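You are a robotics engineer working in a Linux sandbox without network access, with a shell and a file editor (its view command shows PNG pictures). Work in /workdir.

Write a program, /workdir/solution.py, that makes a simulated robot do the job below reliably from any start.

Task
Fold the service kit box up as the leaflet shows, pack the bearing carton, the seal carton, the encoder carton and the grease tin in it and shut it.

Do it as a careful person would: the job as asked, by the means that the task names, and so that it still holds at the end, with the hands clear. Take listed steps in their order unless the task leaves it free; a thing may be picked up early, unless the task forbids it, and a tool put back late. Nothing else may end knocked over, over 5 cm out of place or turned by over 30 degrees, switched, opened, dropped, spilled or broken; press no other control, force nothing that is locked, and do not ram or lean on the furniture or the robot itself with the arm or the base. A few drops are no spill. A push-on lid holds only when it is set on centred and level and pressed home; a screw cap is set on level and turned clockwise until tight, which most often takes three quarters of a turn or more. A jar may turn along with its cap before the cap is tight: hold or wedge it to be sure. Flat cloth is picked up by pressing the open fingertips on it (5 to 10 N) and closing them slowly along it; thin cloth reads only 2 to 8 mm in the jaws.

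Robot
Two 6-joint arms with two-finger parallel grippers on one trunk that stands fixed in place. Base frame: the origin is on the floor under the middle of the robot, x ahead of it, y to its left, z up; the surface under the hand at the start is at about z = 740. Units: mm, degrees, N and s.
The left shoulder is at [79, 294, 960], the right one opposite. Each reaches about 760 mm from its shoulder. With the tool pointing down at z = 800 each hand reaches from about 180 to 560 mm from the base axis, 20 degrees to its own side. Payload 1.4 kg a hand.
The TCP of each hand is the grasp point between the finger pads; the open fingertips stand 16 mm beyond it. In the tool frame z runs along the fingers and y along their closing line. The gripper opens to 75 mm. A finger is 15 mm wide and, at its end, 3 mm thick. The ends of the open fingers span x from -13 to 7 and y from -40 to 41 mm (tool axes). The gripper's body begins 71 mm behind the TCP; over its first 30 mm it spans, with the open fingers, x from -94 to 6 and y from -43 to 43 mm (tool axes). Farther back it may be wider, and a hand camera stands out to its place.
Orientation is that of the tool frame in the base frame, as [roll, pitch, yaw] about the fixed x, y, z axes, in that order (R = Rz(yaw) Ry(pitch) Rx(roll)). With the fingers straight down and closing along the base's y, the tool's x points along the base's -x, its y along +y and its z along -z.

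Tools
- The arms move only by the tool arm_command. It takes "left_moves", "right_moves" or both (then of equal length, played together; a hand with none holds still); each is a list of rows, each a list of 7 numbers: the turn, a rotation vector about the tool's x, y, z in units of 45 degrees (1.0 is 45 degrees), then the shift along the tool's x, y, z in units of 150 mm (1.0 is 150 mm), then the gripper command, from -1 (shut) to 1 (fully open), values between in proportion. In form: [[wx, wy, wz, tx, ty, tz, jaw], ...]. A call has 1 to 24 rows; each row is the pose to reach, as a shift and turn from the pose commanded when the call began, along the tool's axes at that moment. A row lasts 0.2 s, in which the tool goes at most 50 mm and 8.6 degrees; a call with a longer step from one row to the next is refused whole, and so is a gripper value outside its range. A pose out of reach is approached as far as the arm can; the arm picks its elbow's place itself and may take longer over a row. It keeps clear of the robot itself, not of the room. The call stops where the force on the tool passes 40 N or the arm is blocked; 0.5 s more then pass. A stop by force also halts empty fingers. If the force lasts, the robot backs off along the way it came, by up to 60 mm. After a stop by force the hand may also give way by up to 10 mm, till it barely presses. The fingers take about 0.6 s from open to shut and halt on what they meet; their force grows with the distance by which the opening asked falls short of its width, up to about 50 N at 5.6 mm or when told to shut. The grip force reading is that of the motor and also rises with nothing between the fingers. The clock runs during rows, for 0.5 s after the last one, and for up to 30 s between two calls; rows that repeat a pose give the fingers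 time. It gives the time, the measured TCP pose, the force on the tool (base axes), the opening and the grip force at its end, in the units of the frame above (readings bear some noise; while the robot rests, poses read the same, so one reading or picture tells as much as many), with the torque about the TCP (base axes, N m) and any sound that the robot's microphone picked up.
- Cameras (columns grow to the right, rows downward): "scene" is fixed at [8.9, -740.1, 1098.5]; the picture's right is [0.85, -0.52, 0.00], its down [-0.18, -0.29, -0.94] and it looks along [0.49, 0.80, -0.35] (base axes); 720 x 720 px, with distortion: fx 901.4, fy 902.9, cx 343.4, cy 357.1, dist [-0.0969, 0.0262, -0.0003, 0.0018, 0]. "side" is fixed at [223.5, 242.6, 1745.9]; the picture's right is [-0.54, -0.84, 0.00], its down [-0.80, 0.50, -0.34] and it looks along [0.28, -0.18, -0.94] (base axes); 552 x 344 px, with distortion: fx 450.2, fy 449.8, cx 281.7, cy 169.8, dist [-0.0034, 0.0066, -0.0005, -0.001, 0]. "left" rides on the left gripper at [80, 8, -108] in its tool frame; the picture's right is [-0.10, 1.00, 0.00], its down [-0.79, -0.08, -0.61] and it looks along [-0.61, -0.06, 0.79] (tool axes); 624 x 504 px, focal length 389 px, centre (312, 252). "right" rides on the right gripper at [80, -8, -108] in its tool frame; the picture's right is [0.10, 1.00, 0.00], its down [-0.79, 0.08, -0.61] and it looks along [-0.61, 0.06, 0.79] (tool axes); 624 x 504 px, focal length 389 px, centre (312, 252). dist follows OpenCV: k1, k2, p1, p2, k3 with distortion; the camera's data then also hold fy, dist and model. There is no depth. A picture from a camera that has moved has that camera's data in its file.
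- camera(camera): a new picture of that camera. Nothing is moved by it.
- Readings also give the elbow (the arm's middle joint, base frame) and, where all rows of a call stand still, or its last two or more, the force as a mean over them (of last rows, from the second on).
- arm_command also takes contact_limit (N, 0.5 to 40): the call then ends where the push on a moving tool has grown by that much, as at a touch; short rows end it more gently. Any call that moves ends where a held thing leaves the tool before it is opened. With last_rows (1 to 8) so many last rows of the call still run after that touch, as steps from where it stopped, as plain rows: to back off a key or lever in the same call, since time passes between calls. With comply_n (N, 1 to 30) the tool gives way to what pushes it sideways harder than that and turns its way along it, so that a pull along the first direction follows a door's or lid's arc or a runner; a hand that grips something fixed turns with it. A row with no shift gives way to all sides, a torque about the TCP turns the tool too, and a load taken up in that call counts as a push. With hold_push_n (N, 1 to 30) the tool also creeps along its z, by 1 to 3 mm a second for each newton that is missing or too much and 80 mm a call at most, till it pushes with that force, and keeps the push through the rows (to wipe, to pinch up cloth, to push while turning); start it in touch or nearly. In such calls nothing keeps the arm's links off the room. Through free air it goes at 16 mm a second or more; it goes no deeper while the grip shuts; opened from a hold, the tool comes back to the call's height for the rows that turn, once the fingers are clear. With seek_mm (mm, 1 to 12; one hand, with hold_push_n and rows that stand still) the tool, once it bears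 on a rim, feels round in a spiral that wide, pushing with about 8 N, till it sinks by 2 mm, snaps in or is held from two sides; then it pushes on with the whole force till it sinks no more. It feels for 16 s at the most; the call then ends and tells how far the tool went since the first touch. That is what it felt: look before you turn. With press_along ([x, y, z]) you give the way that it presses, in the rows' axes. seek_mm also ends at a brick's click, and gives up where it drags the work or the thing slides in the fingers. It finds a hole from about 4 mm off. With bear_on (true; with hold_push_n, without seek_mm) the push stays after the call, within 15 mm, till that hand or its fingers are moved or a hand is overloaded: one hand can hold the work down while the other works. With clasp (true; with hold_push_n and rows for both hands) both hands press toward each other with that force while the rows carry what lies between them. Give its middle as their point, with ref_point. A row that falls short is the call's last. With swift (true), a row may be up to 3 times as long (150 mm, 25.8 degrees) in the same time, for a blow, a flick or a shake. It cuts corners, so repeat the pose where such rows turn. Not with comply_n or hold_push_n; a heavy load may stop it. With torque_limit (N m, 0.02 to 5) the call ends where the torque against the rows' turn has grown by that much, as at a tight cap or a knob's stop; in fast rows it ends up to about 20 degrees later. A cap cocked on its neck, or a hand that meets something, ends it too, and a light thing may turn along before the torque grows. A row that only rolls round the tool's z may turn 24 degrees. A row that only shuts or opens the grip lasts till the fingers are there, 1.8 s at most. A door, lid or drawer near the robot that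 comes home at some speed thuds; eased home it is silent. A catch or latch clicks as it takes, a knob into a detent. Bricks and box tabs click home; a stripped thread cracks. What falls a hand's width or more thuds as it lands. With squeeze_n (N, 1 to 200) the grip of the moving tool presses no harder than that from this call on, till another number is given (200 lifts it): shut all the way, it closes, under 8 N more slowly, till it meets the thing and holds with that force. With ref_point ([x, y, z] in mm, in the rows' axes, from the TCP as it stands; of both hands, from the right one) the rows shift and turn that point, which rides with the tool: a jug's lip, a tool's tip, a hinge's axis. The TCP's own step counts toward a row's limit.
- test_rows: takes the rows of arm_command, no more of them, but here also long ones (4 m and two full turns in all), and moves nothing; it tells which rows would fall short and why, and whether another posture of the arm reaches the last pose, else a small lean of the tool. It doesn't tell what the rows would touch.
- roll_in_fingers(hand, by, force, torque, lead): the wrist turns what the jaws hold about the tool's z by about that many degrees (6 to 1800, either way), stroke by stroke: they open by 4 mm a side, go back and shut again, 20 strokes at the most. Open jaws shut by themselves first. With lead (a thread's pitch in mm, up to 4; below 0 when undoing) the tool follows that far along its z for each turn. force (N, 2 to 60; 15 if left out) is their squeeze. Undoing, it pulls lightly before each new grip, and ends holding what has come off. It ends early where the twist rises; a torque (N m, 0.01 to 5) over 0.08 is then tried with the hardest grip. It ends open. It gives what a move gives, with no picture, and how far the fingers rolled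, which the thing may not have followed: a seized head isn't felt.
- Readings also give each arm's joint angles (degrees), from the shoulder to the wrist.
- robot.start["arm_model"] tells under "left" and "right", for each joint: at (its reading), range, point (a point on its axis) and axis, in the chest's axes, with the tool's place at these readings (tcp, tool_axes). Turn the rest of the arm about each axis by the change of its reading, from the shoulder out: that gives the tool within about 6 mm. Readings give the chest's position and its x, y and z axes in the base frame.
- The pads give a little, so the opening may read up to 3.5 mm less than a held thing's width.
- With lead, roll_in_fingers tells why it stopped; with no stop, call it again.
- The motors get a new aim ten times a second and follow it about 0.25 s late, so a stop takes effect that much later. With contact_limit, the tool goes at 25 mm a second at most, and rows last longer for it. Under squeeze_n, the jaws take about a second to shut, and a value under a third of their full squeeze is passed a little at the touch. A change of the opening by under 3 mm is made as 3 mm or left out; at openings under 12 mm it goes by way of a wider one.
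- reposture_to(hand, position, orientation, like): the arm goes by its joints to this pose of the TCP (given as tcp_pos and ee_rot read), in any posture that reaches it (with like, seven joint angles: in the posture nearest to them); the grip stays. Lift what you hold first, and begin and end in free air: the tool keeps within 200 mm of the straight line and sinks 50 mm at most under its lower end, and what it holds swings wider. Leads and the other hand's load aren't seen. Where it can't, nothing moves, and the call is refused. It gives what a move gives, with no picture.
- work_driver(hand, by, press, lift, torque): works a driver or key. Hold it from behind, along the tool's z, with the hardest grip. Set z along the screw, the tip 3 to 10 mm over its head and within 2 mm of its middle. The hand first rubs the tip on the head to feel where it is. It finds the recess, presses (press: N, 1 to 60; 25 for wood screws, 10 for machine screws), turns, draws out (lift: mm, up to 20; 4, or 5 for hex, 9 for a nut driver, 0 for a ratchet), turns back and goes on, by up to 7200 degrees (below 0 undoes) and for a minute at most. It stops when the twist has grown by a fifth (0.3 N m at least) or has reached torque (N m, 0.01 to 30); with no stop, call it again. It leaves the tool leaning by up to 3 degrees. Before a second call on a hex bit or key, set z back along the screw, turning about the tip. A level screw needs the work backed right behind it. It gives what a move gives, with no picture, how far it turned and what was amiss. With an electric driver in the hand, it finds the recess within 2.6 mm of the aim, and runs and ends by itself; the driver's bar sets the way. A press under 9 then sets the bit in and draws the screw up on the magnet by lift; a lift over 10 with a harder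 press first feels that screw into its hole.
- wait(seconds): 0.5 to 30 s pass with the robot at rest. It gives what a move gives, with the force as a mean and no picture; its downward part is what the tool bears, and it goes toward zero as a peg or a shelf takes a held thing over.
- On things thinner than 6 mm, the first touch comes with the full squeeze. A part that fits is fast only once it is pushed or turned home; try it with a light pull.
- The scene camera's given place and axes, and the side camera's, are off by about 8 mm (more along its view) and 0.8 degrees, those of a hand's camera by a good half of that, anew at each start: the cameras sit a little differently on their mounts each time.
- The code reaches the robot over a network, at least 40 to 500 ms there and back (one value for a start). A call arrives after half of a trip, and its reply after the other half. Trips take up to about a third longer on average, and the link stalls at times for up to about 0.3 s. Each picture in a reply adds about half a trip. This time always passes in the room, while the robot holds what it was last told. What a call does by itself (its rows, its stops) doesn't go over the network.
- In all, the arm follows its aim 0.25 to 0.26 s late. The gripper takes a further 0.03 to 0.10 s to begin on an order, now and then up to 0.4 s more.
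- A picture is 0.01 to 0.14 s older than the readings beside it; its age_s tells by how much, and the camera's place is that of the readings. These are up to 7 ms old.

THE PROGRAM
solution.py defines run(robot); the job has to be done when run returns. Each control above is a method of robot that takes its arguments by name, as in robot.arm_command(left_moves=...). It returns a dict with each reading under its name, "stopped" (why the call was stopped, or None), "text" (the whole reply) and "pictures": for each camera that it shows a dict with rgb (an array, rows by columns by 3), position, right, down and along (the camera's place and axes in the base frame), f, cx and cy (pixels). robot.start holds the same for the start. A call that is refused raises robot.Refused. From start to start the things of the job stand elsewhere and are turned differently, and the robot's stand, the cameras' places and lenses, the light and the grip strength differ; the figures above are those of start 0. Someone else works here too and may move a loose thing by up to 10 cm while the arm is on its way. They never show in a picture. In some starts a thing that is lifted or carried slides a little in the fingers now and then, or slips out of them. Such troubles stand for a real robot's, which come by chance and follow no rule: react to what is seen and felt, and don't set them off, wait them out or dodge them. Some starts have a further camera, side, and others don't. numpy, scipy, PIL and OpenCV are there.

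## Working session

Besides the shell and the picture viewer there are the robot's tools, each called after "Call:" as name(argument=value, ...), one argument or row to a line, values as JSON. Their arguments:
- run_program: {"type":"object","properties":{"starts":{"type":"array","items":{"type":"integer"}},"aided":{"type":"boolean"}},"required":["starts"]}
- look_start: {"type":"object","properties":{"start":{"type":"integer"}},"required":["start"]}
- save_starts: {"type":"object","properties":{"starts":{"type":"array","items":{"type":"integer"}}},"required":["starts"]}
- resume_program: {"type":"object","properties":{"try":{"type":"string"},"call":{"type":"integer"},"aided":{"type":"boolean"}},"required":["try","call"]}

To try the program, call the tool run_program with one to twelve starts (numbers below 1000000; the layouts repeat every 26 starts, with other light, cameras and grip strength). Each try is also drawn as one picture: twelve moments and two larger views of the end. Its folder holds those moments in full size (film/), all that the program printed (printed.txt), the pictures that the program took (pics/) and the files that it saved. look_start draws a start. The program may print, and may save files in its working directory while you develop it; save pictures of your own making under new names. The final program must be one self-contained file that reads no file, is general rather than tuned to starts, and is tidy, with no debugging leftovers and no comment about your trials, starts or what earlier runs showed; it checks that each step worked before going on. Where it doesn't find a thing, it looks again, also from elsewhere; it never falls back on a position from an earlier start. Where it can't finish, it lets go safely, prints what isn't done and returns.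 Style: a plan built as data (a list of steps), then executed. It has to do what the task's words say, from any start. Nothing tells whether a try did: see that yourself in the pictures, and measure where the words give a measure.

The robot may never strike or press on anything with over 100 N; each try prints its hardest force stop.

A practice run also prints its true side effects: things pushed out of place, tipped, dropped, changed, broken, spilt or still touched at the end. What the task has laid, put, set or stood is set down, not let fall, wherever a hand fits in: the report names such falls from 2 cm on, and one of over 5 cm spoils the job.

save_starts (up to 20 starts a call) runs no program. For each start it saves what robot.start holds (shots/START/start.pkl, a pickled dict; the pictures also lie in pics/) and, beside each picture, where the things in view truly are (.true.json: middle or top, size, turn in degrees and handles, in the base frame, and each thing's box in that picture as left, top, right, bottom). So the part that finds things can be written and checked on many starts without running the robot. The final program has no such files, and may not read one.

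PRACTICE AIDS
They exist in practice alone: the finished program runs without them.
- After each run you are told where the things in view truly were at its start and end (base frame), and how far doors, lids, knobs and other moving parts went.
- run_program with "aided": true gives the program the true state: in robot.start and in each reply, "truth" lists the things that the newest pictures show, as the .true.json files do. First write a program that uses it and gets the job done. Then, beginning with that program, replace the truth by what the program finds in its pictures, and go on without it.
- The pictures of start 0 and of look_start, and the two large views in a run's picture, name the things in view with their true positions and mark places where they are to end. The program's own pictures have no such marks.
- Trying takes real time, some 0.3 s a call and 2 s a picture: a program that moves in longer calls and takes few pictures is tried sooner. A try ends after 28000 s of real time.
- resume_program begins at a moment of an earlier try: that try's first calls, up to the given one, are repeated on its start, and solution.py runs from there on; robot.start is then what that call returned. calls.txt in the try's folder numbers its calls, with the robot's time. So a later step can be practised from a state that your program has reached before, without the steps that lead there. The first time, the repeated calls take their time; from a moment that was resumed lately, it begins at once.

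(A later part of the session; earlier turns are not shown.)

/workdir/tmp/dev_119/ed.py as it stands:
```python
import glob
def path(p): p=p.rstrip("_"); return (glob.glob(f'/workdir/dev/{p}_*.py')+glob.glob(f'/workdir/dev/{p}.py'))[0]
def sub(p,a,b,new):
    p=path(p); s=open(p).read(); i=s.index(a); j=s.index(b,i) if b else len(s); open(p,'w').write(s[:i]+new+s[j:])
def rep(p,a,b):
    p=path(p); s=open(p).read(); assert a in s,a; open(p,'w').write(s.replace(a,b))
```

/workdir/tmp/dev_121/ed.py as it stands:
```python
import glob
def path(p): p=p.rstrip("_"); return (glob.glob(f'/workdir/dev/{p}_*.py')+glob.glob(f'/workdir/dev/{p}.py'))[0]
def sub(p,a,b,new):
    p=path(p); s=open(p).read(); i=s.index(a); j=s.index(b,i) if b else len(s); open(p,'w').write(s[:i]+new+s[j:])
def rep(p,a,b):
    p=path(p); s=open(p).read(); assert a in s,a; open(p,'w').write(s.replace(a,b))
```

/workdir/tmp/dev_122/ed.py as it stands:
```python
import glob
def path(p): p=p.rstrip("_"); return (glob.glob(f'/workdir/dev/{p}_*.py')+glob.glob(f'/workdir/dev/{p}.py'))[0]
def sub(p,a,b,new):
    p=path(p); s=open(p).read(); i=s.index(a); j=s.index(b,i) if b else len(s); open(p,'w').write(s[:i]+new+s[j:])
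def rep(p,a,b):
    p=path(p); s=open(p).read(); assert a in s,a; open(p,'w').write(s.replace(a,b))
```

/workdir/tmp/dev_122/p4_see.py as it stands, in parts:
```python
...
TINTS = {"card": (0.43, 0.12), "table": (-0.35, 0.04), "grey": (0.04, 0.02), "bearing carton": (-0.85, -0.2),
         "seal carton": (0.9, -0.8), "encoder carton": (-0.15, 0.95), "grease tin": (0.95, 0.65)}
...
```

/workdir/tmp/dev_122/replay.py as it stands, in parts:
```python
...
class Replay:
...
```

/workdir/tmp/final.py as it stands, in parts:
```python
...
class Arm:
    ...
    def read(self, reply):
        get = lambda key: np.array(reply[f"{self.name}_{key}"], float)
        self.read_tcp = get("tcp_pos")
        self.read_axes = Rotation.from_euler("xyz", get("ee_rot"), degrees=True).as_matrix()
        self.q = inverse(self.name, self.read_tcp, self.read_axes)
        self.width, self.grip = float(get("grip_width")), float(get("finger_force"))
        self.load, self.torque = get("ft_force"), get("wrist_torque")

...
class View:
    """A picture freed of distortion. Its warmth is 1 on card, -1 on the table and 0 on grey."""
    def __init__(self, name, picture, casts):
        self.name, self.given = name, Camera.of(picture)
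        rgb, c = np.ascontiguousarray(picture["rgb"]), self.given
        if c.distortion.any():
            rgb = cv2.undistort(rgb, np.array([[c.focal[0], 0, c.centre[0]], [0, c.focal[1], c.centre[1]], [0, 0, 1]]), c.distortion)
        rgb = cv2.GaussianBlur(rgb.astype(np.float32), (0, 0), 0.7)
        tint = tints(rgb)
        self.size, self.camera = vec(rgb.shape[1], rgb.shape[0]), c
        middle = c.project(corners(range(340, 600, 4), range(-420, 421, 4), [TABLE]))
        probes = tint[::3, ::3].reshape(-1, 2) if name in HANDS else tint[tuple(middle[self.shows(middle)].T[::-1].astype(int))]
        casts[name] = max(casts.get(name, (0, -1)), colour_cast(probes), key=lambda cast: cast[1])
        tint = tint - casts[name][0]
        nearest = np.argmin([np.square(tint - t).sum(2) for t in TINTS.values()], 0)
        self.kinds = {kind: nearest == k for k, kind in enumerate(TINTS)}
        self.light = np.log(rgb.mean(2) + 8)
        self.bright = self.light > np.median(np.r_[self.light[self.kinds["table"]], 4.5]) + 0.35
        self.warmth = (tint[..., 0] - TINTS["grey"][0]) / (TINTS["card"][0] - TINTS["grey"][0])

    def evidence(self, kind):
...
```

```bash
cd /workdir; cp -r dev tmp/dev_123; cat > tmp/e2.py <<'E'
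from ed import *
rep('p4','''        self.kinds = {kind: nearest == k for k, kind in enumerate(TINTS)}
''','''        self.kinds = {kind: nearest == k for k, kind in enumerate(TINTS)}
        pale = self.kinds["table"] & (tint[..., 1] < -0.11)  # glare makes the blue carton as pale as the table, but not as green
        self.kinds["table"] ^= pale
        self.kinds["bearing carton"] |= pale
''')
E
cd dev; PYTHONPATH=. python3 ../tmp/e2.py; cd ..; R=$(cd runs; ls -d 123_* 122_* 121_*); python3 tmp/t18.py $R 2>&1 | cut -d'|' -f1 | paste - - - &
cat > tmp/t19.py <<'E'
exec(open('/workdir/dev/replay.py').read())
for run in sys.argv[1:]:
    R=Replay(run); row=[]
    ks=sorted(R.files); casts={}
    for c,p in R.start['pictures'].items():
        v=View(c,p,casts); m=v.kinds['bearing carton']; o=cv2.morphologyEx(m.astype(np.uint8),cv2.MORPH_OPEN,np.ones((2,2)))
        row.append('%s %d/%d/%d'%(c,m.sum(),o.sum(),cv2.connectedComponents(o)[0]))
    print(run,row,flush=True)
E
python3 tmp/t19.py $R > tmp/t19.txt; wait; cat tmp/t19.txt
```

```text
121_start13 	121_start15 	121_start16 b ok 0.91 (-9,-1,1) 
121_start18 b ok 0.88 (-7,3,1) 	121_start19 	121_start20 b ok 0.90 (2,-2,1) 
121_start21 	121_start23 b ok 0.94 (-7,-8,0) 	121_start24 b ok 0.88 (-4,4,2) 
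121_start25 	121_start6 b ok 0.87 (-12,1,3) 	121_start7 b ok 0.83 (-2,3,4) 
122_start26 b ok 0.87 (-10,-7,-1) 	122_start27 b ok 0.91 (-10,-8,0) 	122_start28 b ok 0.92 (-4,-2,-1) 
122_start30 b ok 0.84 (-6,0,2) 	122_start36 b ok 0.95 (2,6,1) 	122_start39 b ok 0.87 (-8,-2,3) 
122_start40 b ok 0.83 (-1,-6,-1) 	122_start41 b ok 0.88 (-2,5,-1) 	122_start45 b ok 0.89 (-6,-4,0) 
122_start47 b ok 0.88 (-7,-5,2) 	122_start49 b ok 0.87 (-6,-4,0) 	122_start51 b ok 0.84 (-14,-1,2)
123_start55 b ok 0.87 (-4,-4,1)	123_start57 b ok 0.92 (2,-3,0) 	123_start60 b ok 0.94 (-7,-1,0) 
123_start61 b ok 0.85 (-2,-7,3) 	123_start62 b ok 0.96 (2,2,-0) 	123_start63 b ok 0.86 (0,-1,1) 
123_start64 b ok 0.91 (0,2,2) 	123_start65 b ok 0.86 (-2,-1,2) 	123_start67 b ok 0.93 (-7,-4,-0)
123_start69 b ok 0.88 (-3,1,0) 	123_start74 b ok 0.89 (-2,-3,2) 	123_start77 b ok 0.83 (-13,-6,4) 
121_start13 ['scene 19868/19862/7', 'right 790/786/2', 'left 2/0/1', 'side 2900/2978/7']
121_start15 ['scene 9137/9105/8', 'right 0/0/1', 'left 0/0/1', 'side 107/105/2']
121_start16 ['scene 7206/7230/6', 'right 1370/1405/2', 'left 0/0/1', 'side 2374/2465/5']
121_start18 ['scene 1898/1891/3', 'right 1088/1086/2', 'left 0/0/1', 'side 213/206/2']
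121_start19 ['scene 14169/14114/7', 'right 2188/2182/2', 'left 3/0/1', 'side 1589/1554/3']
121_start20 ['scene 17706/17459/8', 'right 1544/1527/2', 'left 0/0/1', 'side 3280/3369/3']
121_start21 ['scene 16555/16497/11', 'right 1143/1121/2', 'left 0/0/1', 'side 3159/3139/5']
121_start23 ['scene 12489/12588/9', 'right 29/30/2', 'left 0/0/1', 'side 1976/2023/6']
121_start24 ['scene 14560/14705/10', 'right 5/0/1', 'left 0/0/1', 'side 181/177/3']
121_start25 ['scene 1456/1455/2', 'right 1266/1260/2', 'left 0/0/1', 'side 261/229/4']
121_start6 ['scene 9432/9458/8', 'right 1177/1168/4', 'left 0/0/1', 'side 52/48/3']
121_start7 ['scene 12137/12280/10', 'right 1096/1116/2', 'left 3/0/1', 'side 120/107/4']
122_start26 ['scene 770/768/2', 'right 1364/1362/2', 'left 0/0/1', 'side 1684/1821/4']
122_start27 ['scene 2309/2382/6', 'right 1978/1963/5', 'left 0/0/1', 'side 988/988/4']
122_start28 ['scene 6775/6778/12', 'right 2/0/1', 'left 1/0/1', 'side 188/187/2']
122_start30 ['scene 21718/21473/11', 'right 1709/1708/2', 'left 4/0/1', 'side 156/155/2']
122_start36 ['scene 7804/7707/5', 'right 784/776/2', 'left 0/0/1', 'side 3024/3017/4']
122_start39 ['scene 15066/14842/10', 'right 61/60/2', 'left 113/131/2', 'side 1851/1799/6']
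122_start40 ['scene 10290/10173/7', 'right 1302/1298/2', 'left 1/0/1', 'side 867/815/4']
122_start41 ['scene 11705/11656/6', 'right 1209/1182/2', 'left 790/780/2', 'side 2492/2540/4']
122_start45 ['scene 30131/29862/10', 'right 2194/2187/2', 'left 0/0/1', 'side 1047/1051/4']
122_start47 ['scene 12921/12857/7', 'right 1235/1229/3', 'left 0/0/1', 'side 2948/2971/4']
122_start49 ['scene 21111/20825/9', 'right 0/0/1', 'left 0/0/1', 'side 149/147/3']
122_start51 ['scene 2319/2307/2', 'right 1535/1513/2', 'left 0/0/1', 'side 1134/1138/5']
123_start55 ['scene 714/703/2', 'right 9/0/1', 'left 0/0/1', 'side 9303/9383/6']
123_start57 ['scene 1372/1348/3', 'right 611/610/2', 'left 426/424/3', 'side 999/995/4']
123_start60 ['scene 1238/1217/2', 'right 1642/1632/2', 'left 0/0/1', 'side 57/52/3']
123_start61 ['scene 1296/1291/2', 'right 2066/2066/2', 'left 0/0/1', 'side 0/0/1']
123_start62 ['scene 3749/3760/3', 'right 706/700/2', 'left 0/0/1', 'side 810/736/4']
123_start63 ['scene 3098/3046/3', 'right 2874/2865/2', 'left 0/0/1', 'side 135/127/3']
123_start64 ['scene 35784/35312/4', 'right 818/785/2', 'left 0/0/1', 'side 4687/4531/7']
123_start65 ['scene 13197/13119/9', 'right 376/375/2', 'left 189/202/2', 'side 1281/1342/4']
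123_start67 ['scene 32394/31966/5', 'right 21/0/1', 'left 835/830/2', 'side 3261/3297/6']
123_start69 ['scene 8616/8494/7', 'right 0/0/1', 'left 0/0/1', 'side 4529/4514/6']
123_start74 ['scene 21853/21726/9', 'right 1652/1639/2', 'left 0/0/1', 'side 451/511/2']
123_start77 ['scene 9072/9023/7', 'right 1692/1692/2', 'left 0/0/1', 'side 1783/1716/4']
```

```bash
cd /workdir; grep -n -E "==|TROUBLE|slide|awkward|rake|gripped| set |!" runs/123_start69/trace.txt | tail -22 | cut -c1-200; echo; grep -n -E "pack|TROUBLE|slide|awkward|rake|gripped| set |!" runs/123_start60/trace.txt | tail -32 | cut -c1-200; grep -c rake runs/12[123]_*/trace.txt | grep -v ":0"; cat tmp/t14.py; python3 tmp/t14.py $(cd runs; ls -d 122_* 123_*) 2>&1 | cut -c1-260
```

```text
358:755 == fold flap [('left', (-30, -1, 15), 0.4)]
374:791 == peel back [('left', [(25, -1, 42), 48], 2.2), ('right', (-40, 1, 15), 0.3)]
379:816 == raise back [('left', (0, -1, 10), 0.6), ('right', (-40, 1, 15), 0.3)]
389:845 == pack bearing carton [('right', [180, 0, np.float64(44.0)], 0.0), ('right', [270, 0], 1.3)]
391:852   gripped 43.5 44.0 [ 300. -437.  750.] [ 1.  -1.2  0.7]
393:859   set 43.5 [-4.  0.  6.] [-0.1 -0.8  7.4]
397:868 == pack seal carton [('right', [90, 15, np.float64(50.0)], 0.0), ('right', [270, 15], 1.7)]
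399:876   gripped 48.8 50.0 [ 438. -440.  752.] [ 2.1 -1.6  1.4]
401:883   set 48.8 [-4. -2.  7.] [0.1 0.5 6.8]
405:892 == pack encoder carton [('left', [180, 15, np.float64(46.0)], 0.0), ('left', [90, 15], 3.4)]
407:901   gripped 45.6 46.0 [546. 368. 750.] [ 2.  -0.1  1.2]
409:909   set 45.6 [-2.  3.  6.] [ 2.9 -2.9  6.3]
413:918 == pack grease tin [('right', [255, 40, np.float64(46.0)], 0.0), ('right', [270, 30], 2.5)]
415:927   gripped 44.8 46.0 [262. 312. 752.] [-0.1 -0.6  0.7]
416:928 TROUBLE pack grease tin Trouble('the right arm has no clear way back')
417:930    ! stopped in row 1 (right hand): the force on the tool changed by as much as was asked; the commanded pose now lies on the row's line, as far along as t
418:930    ! let up right [ -2.   3. -73.] [-0.  2.  0.]
422:967 TROUBLE pack grease tin Trouble('it is not found')
426:1005 TROUBLE pack grease tin Trouble('it is not found')
430:1043 TROUBLE pack grease tin Trouble('it is not found')
434:1081 TROUBLE pack grease tin Trouble('it is not found')
438:1119 TROUBLE pack grease tin Trouble('it is not found')

241:544 awkward roll inner 20.0 to [355.  40.] 0.0
242:544 slide left side- (0, 1, 15) 0.1
283:599    ! stopped in row 4 (right hand): the force on the tool passed its limit at 40 N (the readings are from after the stop); the commanded pose is now the me
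284:599    ! let up left [-42.  39. -42.] [1. 1. 0.]
285:599    ! let up right [ -43.  -27. -111.] [ 1. -1.  3.]
294:607    ! heard: click, click
298:613 awkward pinch wing+ 3.7 to [505.  40.] 45.0
299:613 slide left side- (0, 1, 15) 0.1
342:711    ! stopped in row 9 (left hand): the force on the tool passed its limit at 40 N (the readings are from after the stop); the commanded pose is now the mea
343:711    ! let up left [ 26.  41. -62.] [ 4. -1. -1.]
378:776 TROUBLE peel back Trouble('the back ear+ stands in its way')
381:792 TROUBLE peel back Trouble('the back ear+ stands in its way')
383:804 awkward peel back 20.0 to [455. -40.] 0.0
384:804 slide left side- (35, 1, 30) 0.5
402:873 == pack bearing carton [('right', [270, 0, np.float64(44.0)], 0.0), ('right', [270, 0], 1.4)]
404:880   gripped 43.7 44.0 [ 459. -326.  748.] [-2.9  0.1 -0.7]
406:887   set 43.7 [-4. -1.  3.] [-3.1 -2.8  5.3]
410:896 == pack seal carton [('right', [180, 15, np.float64(46.0)], 0.0), ('right', [270, 15], 1.2)]
412:904   gripped 44.9 50.0 [ 375. -418.  751.] [0.4 0.8 1.6]
414:912   set 44.9 [-4. -2.  6.] [-3.5 -1.8  4.2]
418:921 == pack encoder carton [('left', [180, 15, np.float64(46.0)], 0.0), ('left', [90, 15], 1.6)]
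420:924 TROUBLE pack encoder carton Trouble('it has moved')
422:940 == pack encoder carton [('left', [180, 15, np.float64(46.0)], 0.0), ('left', [90, 15], 1.6)]
424:949   gripped 45.5 46.0 [482. 357. 750.] [-4.7 -0.8  1.3]
426:956   set 45.5 [-4.  3.  7.] [-6.8  4.6  5.3]
430:965 TROUBLE pack grease tin Trouble('it is out of reach')
432:981 TROUBLE pack grease tin Trouble('it is out of reach')
434:997 TROUBLE pack grease tin Trouble('it is out of reach')
436:1013 TROUBLE pack grease tin Trouble('it is out of reach')
438:1029 TROUBLE pack grease tin Trouble('it is out of reach')
440:1045 TROUBLE pack grease tin Trouble('it is out of reach')
442:1055 LEFT ['pack grease tin', 'shut lid']
runs/122_start40/trace.txt:4
runs/123_start62/trace.txt:2
"""When the loose things truly moved."""
import sys,pickle,numpy as np,re
for run in sys.argv[1:]:
    log=pickle.load(open(f'/workdir/runs/{run}/log.pkl','rb')); L=[l for l in open(f'/workdir/runs/{run}/trace.txt') if re.search(r'^\d+ (==|slide|awkward|rake|TROUBLE)',l)]
    last={}; print('=====',run)
    for n,kind,r,_ in log:
        for t in r.get('truth') or []:
            if 'box' in t['name']: continue
            c=np.array(t['centre'])
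            if t['name'] in last and np.linalg.norm(c-last[t['name']][1])>12:
                ctx=[l for l in L if int(l.split()[0])<n][-1]
                print(' ',t['name'][:4],last[t['name']][0],'->',n,last[t['name']][1].round(),c.round(),'|',re.sub(r'np.float64','',ctx.strip())[:90])
                last[t['name']]=n,c
            elif t['name'] not in last: last[t['name']]=n,c
            else: last[t['name']]=n,last[t['name']][1]
===== 122_start26
  bear 839 -> 840 [ 465. -266.  748.] [ 464. -267.  827.] | 832 == pack bearing carton [('right', [180, 15, (44.0)], 0.0), ('right', [270, 15], 1.3)]
  bear 840 -> 841 [ 464. -267.  827.] [489. -82. 836.] | 832 == pack bearing carton [('right', [180, 15, (44.0)], 0.0), ('right', [270, 15], 1.3)]
  bear 842 -> 843 [489. -82. 836.] [487. -81. 814.] | 832 == pack bearing carton [('right', [180, 15, (44.0)], 0.0), ('right', [270, 15], 1.3)]
  bear 845 -> 846 [487. -81. 814.] [483. -80. 752.] | 832 == pack bearing carton [('right', [180, 15, (44.0)], 0.0), ('right', [270, 15], 1.3)]
  bear 863 -> 864 [483. -80. 752.] [426. -71. 752.] | 855 slide right side- (0, -1, 15) 0.1
  seal 875 -> 876 [ 378. -371.  748.] [ 377. -372.  828.] | 868 == pack seal carton [('right', [270, 15, (50.0)], 0.0), ('right', [270, 15], 1.4)]
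  seal 876 -> 877 [ 377. -372.  828.] [508. -65. 834.] | 868 == pack seal carton [('right', [270, 15, (50.0)], 0.0), ('right', [270, 15], 1.4)]
  seal 878 -> 879 [508. -65. 834.] [509. -65. 811.] | 868 == pack seal carton [('right', [270, 15, (50.0)], 0.0), ('right', [270, 15], 1.4)]
  seal 880 -> 881 [509. -65. 811.] [505. -68. 751.] | 868 == pack seal carton [('right', [270, 15, (50.0)], 0.0), ('right', [270, 15], 1.4)]
  enco 899 -> 900 [453. 384. 749.] [449. 385. 829.] | 890 == pack encoder carton [('left', [180, 15, (46.0)], 0.0), ('left', [90, 15], 1.6)]
  enco 900 -> 901 [449. 385. 829.] [392.  31. 943.] | 890 == pack encoder carton [('left', [180, 15, (46.0)], 0.0), ('left', [90, 15], 1.6)]
  enco 901 -> 902 [392.  31. 943.] [431.  -1. 840.] | 890 == pack encoder carton [('left', [180, 15, (46.0)], 0.0), ('left', [90, 15], 1.6)]
  enco 903 -> 904 [431.  -1. 840.] [434.  -3. 818.] | 890 == pack encoder carton [('left', [180, 15, (46.0)], 0.0), ('left', [90, 15], 1.6)]
  enco 906 -> 907 [434.  -3. 818.] [427.  -2. 752.] | 890 == pack encoder carton [('left', [180, 15, (46.0)], 0.0), ('left', [90, 15], 1.6)]
  grea 924 -> 925 [716. 294. 749.] [710. 296. 819.] | 916 == pack grease tin [('left', [180, 48, (46.0)], 0.0), ('left', [180, 30], 2.8)]
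  grea 925 -> 926 [710. 296. 819.] [509.   1. 836.] | 916 == pack grease tin [('left', [180, 48, (46.0)], 0.0), ('left', [180, 30], 2.8)]
  grea 927 -> 928 [509.   1. 836.] [511.   0. 820.] | 916 == pack grease tin [('left', [180, 48, (46.0)], 0.0), ('left', [180, 30], 2.8)]
  grea 929 -> 930 [511.   0. 820.] [508.   2. 754.] | 916 == pack grease tin [('left', [180, 48, (46.0)], 0.0), ('left', [180, 30], 2.8)]
===== 122_start27
  grea 757 -> 758 [490. 183. 749.] [504. 185. 749.] | 743 == fold wing- [('left', (250, 1, 15), 0.4)]
  bear 924 -> 925 [ 413. -451.  748.] [ 412. -451.  827.] | 917 == pack bearing carton [('right', [180, 0, (44.0)], 0.0), ('right', [270, 0], 1.3)]
  bear 925 -> 926 [ 412. -451.  827.] [ 422. -176.  836.] | 917 == pack bearing carton [('right', [180, 0, (44.0)], 0.0), ('right', [270, 0], 1.3)]
  bear 927 -> 928 [ 422. -176.  836.] [ 422. -175.  816.] | 917 == pack bearing carton [('right', [180, 0, (44.0)], 0.0), ('right', [270, 0], 1.3)]
  bear 930 -> 931 [ 422. -175.  816.] [ 415. -175.  752.] | 917 == pack bearing carton [('right', [180, 0, (44.0)], 0.0), ('right', [270, 0], 1.3)]
  seal 947 -> 948 [ 423. -371.  748.] [ 419. -370.  828.] | 940 == pack seal carton [('right', [270, 0, (50.0)], 0.0), ('right', [270, 0], 1.5)]
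  seal 948 -> 949 [ 419. -370.  828.] [ 498. -153.  838.] | 940 == pack seal carton [('right', [270, 0, (50.0)], 0.0), ('right', [270, 0], 1.5)]
  seal 950 -> 951 [ 498. -153.  838.] [ 499. -153.  815.] | 940 == pack seal carton [('right', [270, 0, (50.0)], 0.0), ('right', [270, 0], 1.5)]
  seal 953 -> 954 [ 499. -153.  815.] [ 493. -154.  751.] | 940 == pack seal carton [('right', [270, 0, (50.0)], 0.0), ('right', [270, 0], 1.5)]
  enco 973 -> 974 [377. 376. 749.] [373. 375. 832.] | 963 == pack encoder carton [('left', [180, 30, (46.0)], 0.0), ('left', [90, 30], 3.1)]
  enco 974 -> 975 [373. 375. 832.] [ 400. -112.  836.] | 963 == pack encoder carton [('left', [180, 30, (46.0)], 0.0), ('left', [90, 30], 3.1)]
  enco 976 -> 977 [ 400. -112.  836.] [ 406. -114.  818.] | 963 == pack encoder carton [('left', [180, 30, (46.0)], 0.0), ('left', [90, 30], 3.1)]
  enco 979 -> 980 [ 406. -114.  818.] [ 406. -109.  753.] | 963 == pack encoder carton [('left', [180, 30, (46.0)], 0.0), ('left', [90, 30], 3.1)]
  bear 996 -> 997 [ 415. -175.  752.] [ 324. -105.  752.] | 989 slide right side- (0, -1, 15) 0.1
  seal 996 -> 997 [ 493. -154.  751.] [ 405. -102.  751.] | 989 slide right side- (0, -1, 15) 0.1
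  enco 996 -> 997 [ 406. -109.  753.] [331. -39. 752.] | 989 slide right side- (0, -1, 15) 0.1
  grea 1011 -> 1012 [504. 185. 749.] [500. 186. 826.] | 1002 == pack grease tin [('left', [150, 0, (46.0)], 0.0), ('left', [90, 15], 2.2)]
  grea 1012 -> 1013 [500. 186. 826.] [408. -35. 842.] | 1002 == pack grease tin [('left', [150, 0, (46.0)], 0.0), ('left', [90, 15], 2.2)]
  grea 1014 -> 1015 [408. -35. 842.] [410. -37. 823.] | 1002 == pack grease tin [('left', [150, 0, (46.0)], 0.0), ('left', [90, 15], 2.2)]
  grea 1017 -> 1018 [410. -37. 823.] [406. -35. 756.] | 1002 == pack grease tin [('left', [150, 0, (46.0)], 0.0), ('left', [90, 15], 2.2)]
===== 122_start28
  bear 795 -> 796 [ 428. -493.  748.] [ 426. -493.  828.] | 788 == pack bearing carton [('right', [180, 30, (44.0)], 0.0), ('right', [270, 30], 1.9)]
  bear 796 -> 797 [ 426. -493.  828.] [477.  -5. 836.] | 788 == pack bearing carton [('right', [180, 30, (44.0)], 0.0), ('right', [270, 30], 1.9)]
  bear 798 -> 799 [477.  -5. 836.] [475.  -6. 814.] | 788 == pack bearing carton [('right', [180, 30, (44.0)], 0.0), ('right', [270, 30], 1.9)]
  bear 801 -> 802 [475.  -6. 814.] [473.  -7. 752.] | 788 == pack bearing carton [('right', [180, 30, (44.0)], 0.0), ('right', [270, 30], 1.9)]
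  bear 832 -> 833 [473.  -7. 752.] [476.  -5. 830.] | 825 == pack bearing carton [('left', [180, 30, (44.0)], 0.0), ('left', [90, 30], 1.8)]
  bear 833 -> 834 [476.  -5. 830.] [470.   9. 834.] | 825 == pack bearing carton [('left', [180, 30, (44.0)], 0.0), ('left', [90, 30], 1.8)]
  bear 835 -> 836 [470.   9. 834.] [471.   9. 818.] | 825 == pack bearing carton [('left', [180, 30, (44.0)], 0.0), ('left', [90, 30], 1.8)]
  bear 837 -> 838 [471.   9. 818.] [466.  13. 752.] | 825 == pack bearing carton [('left', [180, 30, (44.0)], 0.0), ('left', [90, 30], 1.8)]
  bear 855 -> 856 [466.  13. 752.] [373. -25. 752.] | 847 slide left side- (0, 1, 15) 0.1
  seal 870 -> 871 [ 619. -381.  748.] [ 617. -382.  825.] | 861 == pack seal carton [('right', [180, 30, (46.0)], 0.0), ('right', [270, 30], 1.5)]
  seal 871 -> 872 [ 617. -382.  825.] [455. -21. 834.] | 861 == pack seal carton [('right', [180, 30, (46.0)], 0.0), ('right', [270, 30], 1.5)]
  seal 873 -> 874 [455. -21. 834.] [456. -21. 815.] | 861 == pack seal carton [('right', [180, 30, (46.0)], 0.0), ('right', [270, 30], 1.5)]
  seal 875 -> 876 [456. -21. 815.] [452. -23. 752.] | 861 == pack seal carton [('right', [180, 30, (46.0)], 0.0), ('right', [270, 30], 1.5)]
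  enco 893 -> 894 [453. 408. 749.] [451. 407. 828.] | 885 == pack encoder carton [('left', [180, 15, (46.0)], 0.0), ('left', [90, 15], 1.7)]
  enco 894 -> 895 [451. 407. 828.] [360.  22. 835.] | 885 == pack encoder carton [('left', [180, 15, (46.0)], 0.0), ('left', [90, 15], 1.7)]
  enco 896 -> 897 [360.  22. 835.] [362.  20. 814.] | 885 == pack encoder carton [('left', [180, 15, (46.0)], 0.0), ('left', [90, 15], 1.7)]
  enco 899 -> 900 [362.  20. 814.] [363.  21. 768.] | 885 == pack encoder carton [('left', [180, 15, (46.0)], 0.0), ('left', [90, 15], 1.7)]
  grea 916 -> 917 [605. 320. 749.] [602. 319. 824.] | 909 == pack grease tin [('left', [165, 30, (46.0)], 0.0), ('left', [90, 15], 1.6)]
  grea 917 -> 918 [602. 319. 824.] [437.  47. 838.] | 909 == pack grease tin [('left', [165, 30, (46.0)], 0.0), ('left', [90, 15], 1.6)]
  grea 919 -> 920 [437.  47. 838.] [440.  46. 821.] | 909 == pack grease tin [('left', [165, 30, (46.0)], 0.0), ('left', [90, 15], 1.6)]
  grea 921 -> 922 [440.  46. 821.] [435.  50. 756.] | 909 == pack grease tin [('left', [165, 30, (46.0)], 0.0), ('left', [90, 15], 1.6)]
===== 122_start30
  bear 385 -> 386 [ 406. -265.  748.] [ 376. -354.  748.] | 377 slide left side+ (0, 1, 15) 0.1
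  bear 528 -> 529 [ 376. -354.  748.] [ 346. -397.  748.] | 520 slide right side+ (0, -1, 15) 0.1
  bear 782 -> 783 [ 346. -397.  748.] [ 340. -397.  829.] | 774 == pack bearing carton [('right', [270, 30, (44.0)], 0.0), ('right', [90, 30], 1.9)]
  bear 783 -> 784 [ 340. -397.  829.] [587. -79. 831.] | 774 == pack bearing carton [('right', [270, 30, (44.0)], 0.0), ('right', [90, 30], 1.9)]
  bear 785 -> 786 [587. -79. 831.] [589. -79. 807.] | 774 == pack bearing carton [('right', [270, 30, (44.0)], 0.0), ('right', [90, 30], 1.9)]
  bear 788 -> 789 [589. -79. 807.] [589. -80. 752.] | 774 == pack bearing carton [('right', [270, 30, (44.0)], 0.0), ('right', [90, 30], 1.9)]
  seal 805 -> 806 [ 612. -259.  748.] [ 610. -260.  826.] | 798 == pack seal carton [('right', [90, 30, (50.0)], 0.0), ('right', [90, 30], 1.8)]
  seal 806 -> 807 [ 610. -260.  826.] [521. -42. 832.] | 798 == pack seal carton [('right', [90, 30, (50.0)], 0.0), ('right', [90, 30], 1.8)]
  seal 808 -> 809 [521. -42. 832.] [519. -43. 816.] | 798 == pack seal carton [('right', [90, 30, (50.0)], 0.0), ('right', [90, 30], 1.8)]
  seal 811 -> 812 [519. -43. 816.] [515. -41. 751.] | 798 == pack seal carton [('right', [90, 30, (50.0)], 0.0), ('right', [90, 30], 1.8)]
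  bear 827 -> 828 [589. -80. 752.] [541.  15. 752.] | 821 slide right side+ (0, -1, 15) 0.1
  seal 827 -> 828 [515. -41. 751.] [460.  34. 751.] | 821 slide right side+ (0, -1, 15) 0.1
  enco 841 -> 842 [432. 418. 749.] [426. 418. 828.] | 833 == pack encoder carton [('left', [180, 30, (46.0)], 0.0), ('left', [0, 30], 2.0)]
  enco 842 -> 843 [426. 418. 828.] [518. -49. 837.] | 833 == pack encoder carton [('left', [180, 30, (46.0)], 0.0), ('left', [0, 30], 2.0)]
  enco 844 -> 845 [518. -49. 837.] [519. -46. 814.] | 833 == pack encoder carton [('left', [180, 30, (46.0)], 0.0), ('left', [0, 30], 2.0)]
  enco 847 -> 848 [519. -46. 814.] [517. -39. 753.] | 833 == pack encoder carton [('left', [180, 30, (46.0)], 0.0), ('left', [0, 30], 2.0)]
< truncated lines 152-518 >
....2)]
  bear 918 -> 919 [501.   3. 836.] [500.   3. 812.] | 908 == pack bearing carton [('right', [270, 30, (44.0)], 0.0), ('right', [270, 30], 2.2)]
  bear 919 -> 920 [500.   3. 812.] [502.   4. 782.] | 908 == pack bearing carton [('right', [270, 30, (44.0)], 0.0), ('right', [270, 30], 2.2)]
  bear 922 -> 923 [502.   4. 782.] [499.   0. 752.] | 908 == pack bearing carton [('right', [270, 30, (44.0)], 0.0), ('right', [270, 30], 2.2)]
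  bear 946 -> 947 [499.   0. 752.] [444.  12. 751.] | 938 slide left side- (0, 1, 15) 0.1
  seal 962 -> 963 [ 730. -265.  748.] [ 728. -264.  823.] | 953 == pack seal carton [('right', [180, 48, (46.0)], 0.0), ('right', [270, 40], 2.9)]
  seal 963 -> 964 [ 728. -264.  823.] [525.  15. 840.] | 953 == pack seal carton [('right', [180, 48, (46.0)], 0.0), ('right', [270, 40], 2.9)]
  seal 965 -> 966 [525.  15. 840.] [526.  16. 821.] | 953 == pack seal carton [('right', [180, 48, (46.0)], 0.0), ('right', [270, 40], 2.9)]
  seal 966 -> 967 [526.  16. 821.] [527.  16. 787.] | 953 == pack seal carton [('right', [180, 48, (46.0)], 0.0), ('right', [270, 40], 2.9)]
  seal 969 -> 970 [527.  16. 787.] [521.  12. 755.] | 953 == pack seal carton [('right', [180, 48, (46.0)], 0.0), ('right', [270, 40], 2.9)]
  enco 994 -> 995 [463. 500. 749.] [460. 499. 828.] | 985 == pack encoder carton [('left', [180, 15, (46.0)], 0.0), ('left', [90, 15], 1.5)]
  enco 995 -> 996 [460. 499. 828.] [392. 135. 964.] | 985 == pack encoder carton [('left', [180, 15, (46.0)], 0.0), ('left', [90, 15], 1.5)]
  enco 996 -> 997 [392. 135. 964.] [445.  83. 838.] | 985 == pack encoder carton [('left', [180, 15, (46.0)], 0.0), ('left', [90, 15], 1.5)]
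  enco 998 -> 999 [445.  83. 838.] [446.  81. 817.] | 985 == pack encoder carton [('left', [180, 15, (46.0)], 0.0), ('left', [90, 15], 1.5)]
  enco 999 -> 1000 [446.  81. 817.] [445.  82. 783.] | 985 == pack encoder carton [('left', [180, 15, (46.0)], 0.0), ('left', [90, 15], 1.5)]
  enco 1002 -> 1003 [445.  82. 783.] [440.  85. 753.] | 985 == pack encoder carton [('left', [180, 15, (46.0)], 0.0), ('left', [90, 15], 1.5)]
  grea 1025 -> 1026 [372. 420. 749.] [371. 420. 829.] | 1018 == pack grease tin [('left', [225, 15, (46.0)], 0.0), ('left', [90, 15], 3.6)]
  grea 1026 -> 1027 [371. 420. 829.] [526.  82. 837.] | 1018 == pack grease tin [('left', [225, 15, (46.0)], 0.0), ('left', [90, 15], 3.6)]
  grea 1028 -> 1029 [526.  82. 837.] [528.  81. 813.] | 1018 == pack grease tin [('left', [225, 15, (46.0)], 0.0), ('left', [90, 15], 3.6)]
  grea 1029 -> 1030 [528.  81. 813.] [528.  81. 781.] | 1018 == pack grease tin [('left', [225, 15, (46.0)], 0.0), ('left', [90, 15], 3.6)]
  grea 1032 -> 1033 [528.  81. 781.] [523.  83. 752.] | 1018 == pack grease tin [('left', [225, 15, (46.0)], 0.0), ('left', [90, 15], 3.6)]
===== 123_start67
  bear 126 -> 127 [ 551. -224.  748.] [ 565. -254.  748.] | 118 slide left flap (0, -1, 15) 2.6
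  bear 138 -> 139 [ 565. -254.  748.] [ 597. -287.  748.] | 132 slide left flap (0, -1, -25) 2.9
  enco 501 -> 502 [402. 362. 749.] [392. 403. 749.] | 494 slide right side- (0, -1, 15) 0.1
  enco 516 -> 517 [392. 403. 749.] [ 62. 604.  39.] | 508 slide left side- (0, 1, 15) 0.1
  enco 517 -> 518 [ 62. 604.  39.] [ 27. 593.   9.] | 508 slide left side- (0, 1, 15) 0.1
  bear 975 -> 976 [ 597. -287.  748.] [ 599. -288.  823.] | 966 == pack bearing carton [('right', [270, 30, (44.0)], 0.0), ('right', [270, 30], 2.5)]
  bear 976 -> 977 [ 599. -288.  823.] [514. -39. 837.] | 966 == pack bearing carton [('right', [270, 30, (44.0)], 0.0), ('right', [270, 30], 2.5)]
  bear 978 -> 979 [514. -39. 837.] [508. -42. 808.] | 966 == pack bearing carton [('right', [270, 30, (44.0)], 0.0), ('right', [270, 30], 2.5)]
  bear 979 -> 980 [508. -42. 808.] [512. -42. 784.] | 966 == pack bearing carton [('right', [270, 30, (44.0)], 0.0), ('right', [270, 30], 2.5)]
  bear 981 -> 982 [512. -42. 784.] [506. -47. 752.] | 966 == pack bearing carton [('right', [270, 30, (44.0)], 0.0), ('right', [270, 30], 2.5)]
===== 123_start69
  bear 852 -> 853 [ 302. -438.  748.] [ 302. -439.  829.] | 845 == pack bearing carton [('right', [180, 0, (44.0)], 0.0), ('right', [270, 0], 1.3)]
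  bear 853 -> 854 [ 302. -439.  829.] [ 440. -157.  834.] | 845 == pack bearing carton [('right', [180, 0, (44.0)], 0.0), ('right', [270, 0], 1.3)]
  bear 855 -> 856 [ 440. -157.  834.] [ 438. -156.  812.] | 845 == pack bearing carton [('right', [180, 0, (44.0)], 0.0), ('right', [270, 0], 1.3)]
  bear 856 -> 857 [ 438. -156.  812.] [ 437. -157.  779.] | 845 == pack bearing carton [('right', [180, 0, (44.0)], 0.0), ('right', [270, 0], 1.3)]
  bear 858 -> 859 [ 437. -157.  779.] [ 434. -156.  752.] | 845 == pack bearing carton [('right', [180, 0, (44.0)], 0.0), ('right', [270, 0], 1.3)]
  seal 876 -> 877 [ 438. -441.  748.] [ 437. -440.  828.] | 868 == pack seal carton [('right', [90, 15, (50.0)], 0.0), ('right', [270, 15], 1.7)]
  seal 877 -> 878 [ 437. -440.  828.] [ 516. -134.  837.] | 868 == pack seal carton [('right', [90, 15, (50.0)], 0.0), ('right', [270, 15], 1.7)]
  seal 879 -> 880 [ 516. -134.  837.] [ 517. -133.  815.] | 868 == pack seal carton [('right', [90, 15, (50.0)], 0.0), ('right', [270, 15], 1.7)]
  seal 880 -> 881 [ 517. -133.  815.] [ 516. -133.  778.] | 868 == pack seal carton [('right', [90, 15, (50.0)], 0.0), ('right', [270, 15], 1.7)]
  seal 882 -> 883 [ 516. -133.  778.] [ 511. -135.  751.] | 868 == pack seal carton [('right', [90, 15, (50.0)], 0.0), ('right', [270, 15], 1.7)]
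  enco 901 -> 902 [551. 367. 749.] [547. 367. 825.] | 892 == pack encoder carton [('left', [180, 15, (46.0)], 0.0), ('left', [90, 15], 3.4)]
  enco 902 -> 903 [547. 367. 825.] [404. -70. 914.] | 892 == pack encoder carton [('left', [180, 15, (46.0)], 0.0), ('left', [90, 15], 3.4)]
  enco 903 -> 904 [404. -70. 914.] [423. -91. 837.] | 892 == pack encoder carton [('left', [180, 15, (46.0)], 0.0), ('left', [90, 15], 3.4)]
  enco 905 -> 906 [423. -91. 837.] [424. -92. 811.] | 892 == pack encoder carton [('left', [180, 15, (46.0)], 0.0), ('left', [90, 15], 3.4)]
  enco 906 -> 907 [424. -92. 811.] [426. -95. 783.] | 892 == pack encoder carton [('left', [180, 15, (46.0)], 0.0), ('left', [90, 15], 3.4)]
  enco 908 -> 909 [426. -95. 783.] [424. -93. 753.] | 892 == pack encoder carton [('left', [180, 15, (46.0)], 0.0), ('left', [90, 15], 3.4)]
  grea 927 -> 928 [265. 311. 749.] [266. 308. 815.] | 918 == pack grease tin [('right', [255, 40, (46.0)], 0.0), ('right', [270, 30], 2.5)]
  grea 930 -> 931 [266. 308. 815.] [265. 292. 749.] | 928 TROUBLE pack grease tin Trouble('the right arm has no clear way back')
===== 123_start74
  grea 385 -> 386 [395. 337. 749.] [398. 355. 749.] | 377 slide right side- (0, -1, 15) 0.1
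  bear 889 -> 890 [ 476. -356.  748.] [ 473. -356.  827.] | 882 == pack bearing carton [('right', [180, 15, (44.0)], 0.0), ('right', [270, 15], 1.1)]
  bear 890 -> 891 [ 473. -356.  827.] [ 423. -151.  835.] | 882 == pack bearing carton [('right', [180, 15, (44.0)], 0.0), ('right', [270, 15], 1.1)]
  bear 892 -> 893 [ 423. -151.  835.] [ 425. -150.  816.] | 882 == pack bearing carton [('right', [180, 15, (44.0)], 0.0), ('right', [270, 15], 1.1)]
  bear 893 -> 894 [ 425. -150.  816.] [ 424. -150.  782.] | 882 == pack bearing carton [('right', [180, 15, (44.0)], 0.0), ('right', [270, 15], 1.1)]
  bear 896 -> 897 [ 424. -150.  782.] [ 418. -150.  752.] | 882 == pack bearing carton [('right', [180, 15, (44.0)], 0.0), ('right', [270, 15], 1.1)]
  seal 914 -> 915 [ 366. -389.  748.] [ 364. -389.  829.] | 906 == pack seal carton [('right', [180, 15, (46.0)], 0.0), ('right', [270, 15], 1.5)]
  seal 915 -> 916 [ 364. -389.  829.] [ 499. -144.  838.] | 906 == pack seal carton [('right', [180, 15, (46.0)], 0.0), ('right', [270, 15], 1.5)]
  seal 916 -> 917 [ 499. -144.  838.] [ 500. -127.  838.] | 906 == pack seal carton [('right', [180, 15, (46.0)], 0.0), ('right', [270, 15], 1.5)]
  seal 918 -> 919 [ 500. -127.  838.] [ 501. -126.  814.] | 906 == pack seal carton [('right', [180, 15, (46.0)], 0.0), ('right', [270, 15], 1.5)]
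  seal 919 -> 920 [ 501. -126.  814.] [ 502. -126.  780.] | 906 == pack seal carton [('right', [180, 15, (46.0)], 0.0), ('right', [270, 15], 1.5)]
  seal 922 -> 923 [ 502. -126.  780.] [ 497. -127.  751.] | 906 == pack seal carton [('right', [180, 15, (46.0)], 0.0), ('right', [270, 15], 1.5)]
  enco 941 -> 942 [249. 346. 749.] [246. 345. 833.] | 932 == pack encoder carton [('left', [165, 0, (46.0)], 0.0), ('left', [90, 15], 1.5)]
  enco 942 -> 943 [246. 345. 833.] [407. -86. 838.] | 932 == pack encoder carton [('left', [165, 0, (46.0)], 0.0), ('left', [90, 15], 1.5)]
  enco 944 -> 945 [407. -86. 838.] [407. -86. 822.] | 932 == pack encoder carton [('left', [165, 0, (46.0)], 0.0), ('left', [90, 15], 1.5)]
  enco 945 -> 946 [407. -86. 822.] [408. -87. 786.] | 932 == pack encoder carton [('left', [165, 0, (46.0)], 0.0), ('left', [90, 15], 1.5)]
  enco 946 -> 947 [408. -87. 786.] [404. -83. 756.] | 932 == pack encoder carton [('left', [165, 0, (46.0)], 0.0), ('left', [90, 15], 1.5)]
  grea 965 -> 966 [398. 355. 749.] [395. 355. 830.] | 956 == pack grease tin [('left', [135, 30, (46.0)], 0.0), ('left', [180, 30], 3.1)]
  grea 966 -> 967 [395. 355. 830.] [486. -61. 836.] | 956 == pack grease tin [('left', [135, 30, (46.0)], 0.0), ('left', [180, 30], 3.1)]
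  grea 968 -> 969 [486. -61. 836.] [488. -62. 814.] | 956 == pack grease tin [('left', [135, 30, (46.0)], 0.0), ('left', [180, 30], 3.1)]
  grea 969 -> 970 [488. -62. 814.] [488. -62. 781.] | 956 == pack grease tin [('left', [135, 30, (46.0)], 0.0), ('left', [180, 30], 3.1)]
  grea 972 -> 973 [488. -62. 781.] [486. -60. 752.] | 956 == pack grease tin [('left', [135, 30, (46.0)], 0.0), ('left', [180, 30], 3.1)]
  bear 985 -> 986 [ 418. -150.  752.] [ 412. -112.  752.] | 978 slide right side- (0, -1, 15) 0.1
  seal 985 -> 986 [ 497. -127.  751.] [ 494. -109.  751.] | 978 slide right side- (0, -1, 15) 0.1
  enco 985 -> 986 [404. -83. 756.] [415. -45. 753.] | 978 slide right side- (0, -1, 15) 0.1
  grea 985 -> 986 [486. -60. 752.] [501. -43. 752.] | 978 slide right side- (0, -1, 15) 0.1
===== 123_start77
  grea 606 -> 607 [466. 455. 749.] [652. 536. 763.] | 595 == pinch wing+ [('left', [(250, -1, 0), 52], 2.3)]
  grea 607 -> 608 [652. 536. 763.] [1025.  658.   23.] | 595 == pinch wing+ [('left', [(250, -1, 0), 52], 2.3)]
  grea 608 -> 609 [1025.  658.   23.] [989. 667.  10.] | 595 == pinch wing+ [('left', [(250, -1, 0), 52], 2.3)]
  bear 894 -> 895 [ 384. -449.  748.] [ 380. -448.  828.] | 886 == pack bearing carton [('right', [180, 30, (44.0)], 0.0), ('right', [270, 30], 1.8)]
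  bear 895 -> 896 [ 380. -448.  828.] [499.   1. 835.] | 886 == pack bearing carton [('right', [180, 30, (44.0)], 0.0), ('right', [270, 30], 1.8)]
  bear 897 -> 898 [499.   1. 835.] [495.  -1. 806.] | 886 == pack bearing carton [('right', [180, 30, (44.0)], 0.0), ('right', [270, 30], 1.8)]
  bear 898 -> 899 [495.  -1. 806.] [497.   0. 781.] | 886 == pack bearing carton [('right', [180, 30, (44.0)], 0.0), ('right', [270, 30], 1.8)]
  bear 901 -> 902 [497.   0. 781.] [496.  -1. 752.] | 886 == pack bearing carton [('right', [180, 30, (44.0)], 0.0), ('right', [270, 30], 1.8)]
  bear 925 -> 926 [496.  -1. 752.] [436.  12. 752.] | 917 slide left side- (0, 1, 15) 0.1
  seal 940 -> 941 [ 611. -319.  748.] [ 609. -318.  825.] | 932 == pack seal carton [('right', [90, 30, (50.0)], 0.0), ('right', [270, 30], 1.7)]
  seal 941 -> 942 [ 609. -318.  825.] [516.  20. 835.] | 932 == pack seal carton [('right', [90, 30, (50.0)], 0.0), ('right', [270, 30], 1.7)]
  seal 943 -> 944 [516.  20. 835.] [514.  19. 813.] | 932 == pack seal carton [('right', [90, 30, (50.0)], 0.0), ('right', [270, 30], 1.7)]
  seal 944 -> 945 [514.  19. 813.] [515.  20. 780.] | 932 == pack seal carton [('right', [90, 30, (50.0)], 0.0), ('right', [270, 30], 1.7)]
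  seal 946 -> 947 [515.  20. 780.] [512.  18. 751.] | 932 == pack seal carton [('right', [90, 30, (50.0)], 0.0), ('right', [270, 30], 1.7)]
  bear 968 -> 969 [436.  12. 752.] [428.   2. 751.] | 962 == pack encoder carton [('left', [180, 30, (46.0)], 0.0), ('left', [90, 15], 1.6)]
  seal 968 -> 969 [512.  18. 751.] [507.   5. 751.] | 962 == pack encoder carton [('left', [180, 30, (46.0)], 0.0), ('left', [90, 15], 1.6)]
  enco 972 -> 973 [603. 352. 749.] [601. 351. 820.] | 962 == pack encoder carton [('left', [180, 30, (46.0)], 0.0), ('left', [90, 15], 1.6)]
  enco 973 -> 974 [601. 351. 820.] [433.  82. 842.] | 962 == pack encoder carton [('left', [180, 30, (46.0)], 0.0), ('left', [90, 15], 1.6)]
  enco 975 -> 976 [433.  82. 842.] [431.  68. 826.] | 962 == pack encoder carton [('left', [180, 30, (46.0)], 0.0), ('left', [90, 15], 1.6)]
  enco 976 -> 977 [431.  68. 826.] [431.  68. 791.] | 962 == pack encoder carton [('left', [180, 30, (46.0)], 0.0), ('left', [90, 15], 1.6)]
  enco 978 -> 979 [431.  68. 791.] [428.  69. 760.] | 962 == pack encoder carton [('left', [180, 30, (46.0)], 0.0), ('left', [90, 15], 1.6)]
  seal 1036 -> 1037 [507.   5. 751.] [498.  21. 751.] | 1028 slide right side- (0, -1, 15) 0.1
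  enco 1036 -> 1037 [428.  69. 760.] [404.  73. 752.] | 1028 slide right side- (0, -1, 15) 0.1
  bear 1054 -> 1055 [428.   2. 751.] [416.  -2. 751.] | 1044 slide right side- (0, -1, 15) 0.1
  bear 1066 -> 1067 [416.  -2. 751.] [370.  -3. 752.] | 1059 slide left side- (0, 1, 15) 0.1
  seal 1066 -> 1067 [498.  21. 751.] [446.  22. 751.] | 1059 slide left side- (0, 1, 15) 0.1
  enco 1066 -> 1067 [404.  73. 752.] [351.  72. 753.] | 1059 slide left side- (0, 1, 15) 0.1
  bear 1082 -> 1083 [370.  -3. 752.] [411.   0. 752.] | 1073 slide right side- (0, -1, 15) 0.1
  seal 1082 -> 1083 [446.  22. 751.] [487.  26. 751.] | 1073 slide right side- (0, -1, 15) 0.1
  enco 1082 -> 1083 [351.  72. 753.] [391.  75. 753.] | 1073 slide right side- (0, -1, 15) 0.1
  bear 1150 -> 1151 [411.   0. 752.] [371.   1. 752.] | 1143 slide left side+ (35, -1, 15) 0.3
  seal 1150 -> 1151 [487.  26. 751.] [447.  27. 751.] | 1143 slide left side+ (35, -1, 15) 0.3
  enco 1150 -> 1151 [391.  75. 753.] [351.  76. 752.] | 1143 slide left side+ (35, -1, 15) 0.3
  bear 1166 -> 1167 [371.   1. 752.] [409. -39. 752.] | 1158 slide right side- (0, -1, 30) 0.4
  seal 1166 -> 1167 [447.  27. 751.] [485. -12. 751.] | 1158 slide right side- (0, -1, 30) 0.4
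  enco 1166 -> 1167 [351.  76. 752.] [389.  36. 753.] | 1158 slide right side- (0, -1, 30) 0.4
  bear 1178 -> 1179 [409. -39. 752.] [366.  -1. 752.] | 1172 slide right side- (0, -1, 15) 0.2
  seal 1178 -> 1179 [485. -12. 751.] [443.  23. 751.] | 1172 slide right side- (0, -1, 15) 0.2
  enco 1178 -> 1179 [389.  36. 753.] [348.  73. 753.] | 1172 slide right side- (0, -1, 15) 0.2
  bear 1191 -> 1192 [366.  -1. 752.] [409.   1. 752.] | 1184 slide right side- (0, -1, 15) 0.1
  seal 1191 -> 1192 [443.  23. 751.] [485.  27. 751.] | 1184 slide right side- (0, -1, 15) 0.1
  enco 1191 -> 1192 [348.  73. 753.] [389.  75. 753.] | 1184 slide right side- (0, -1, 15) 0.1
```

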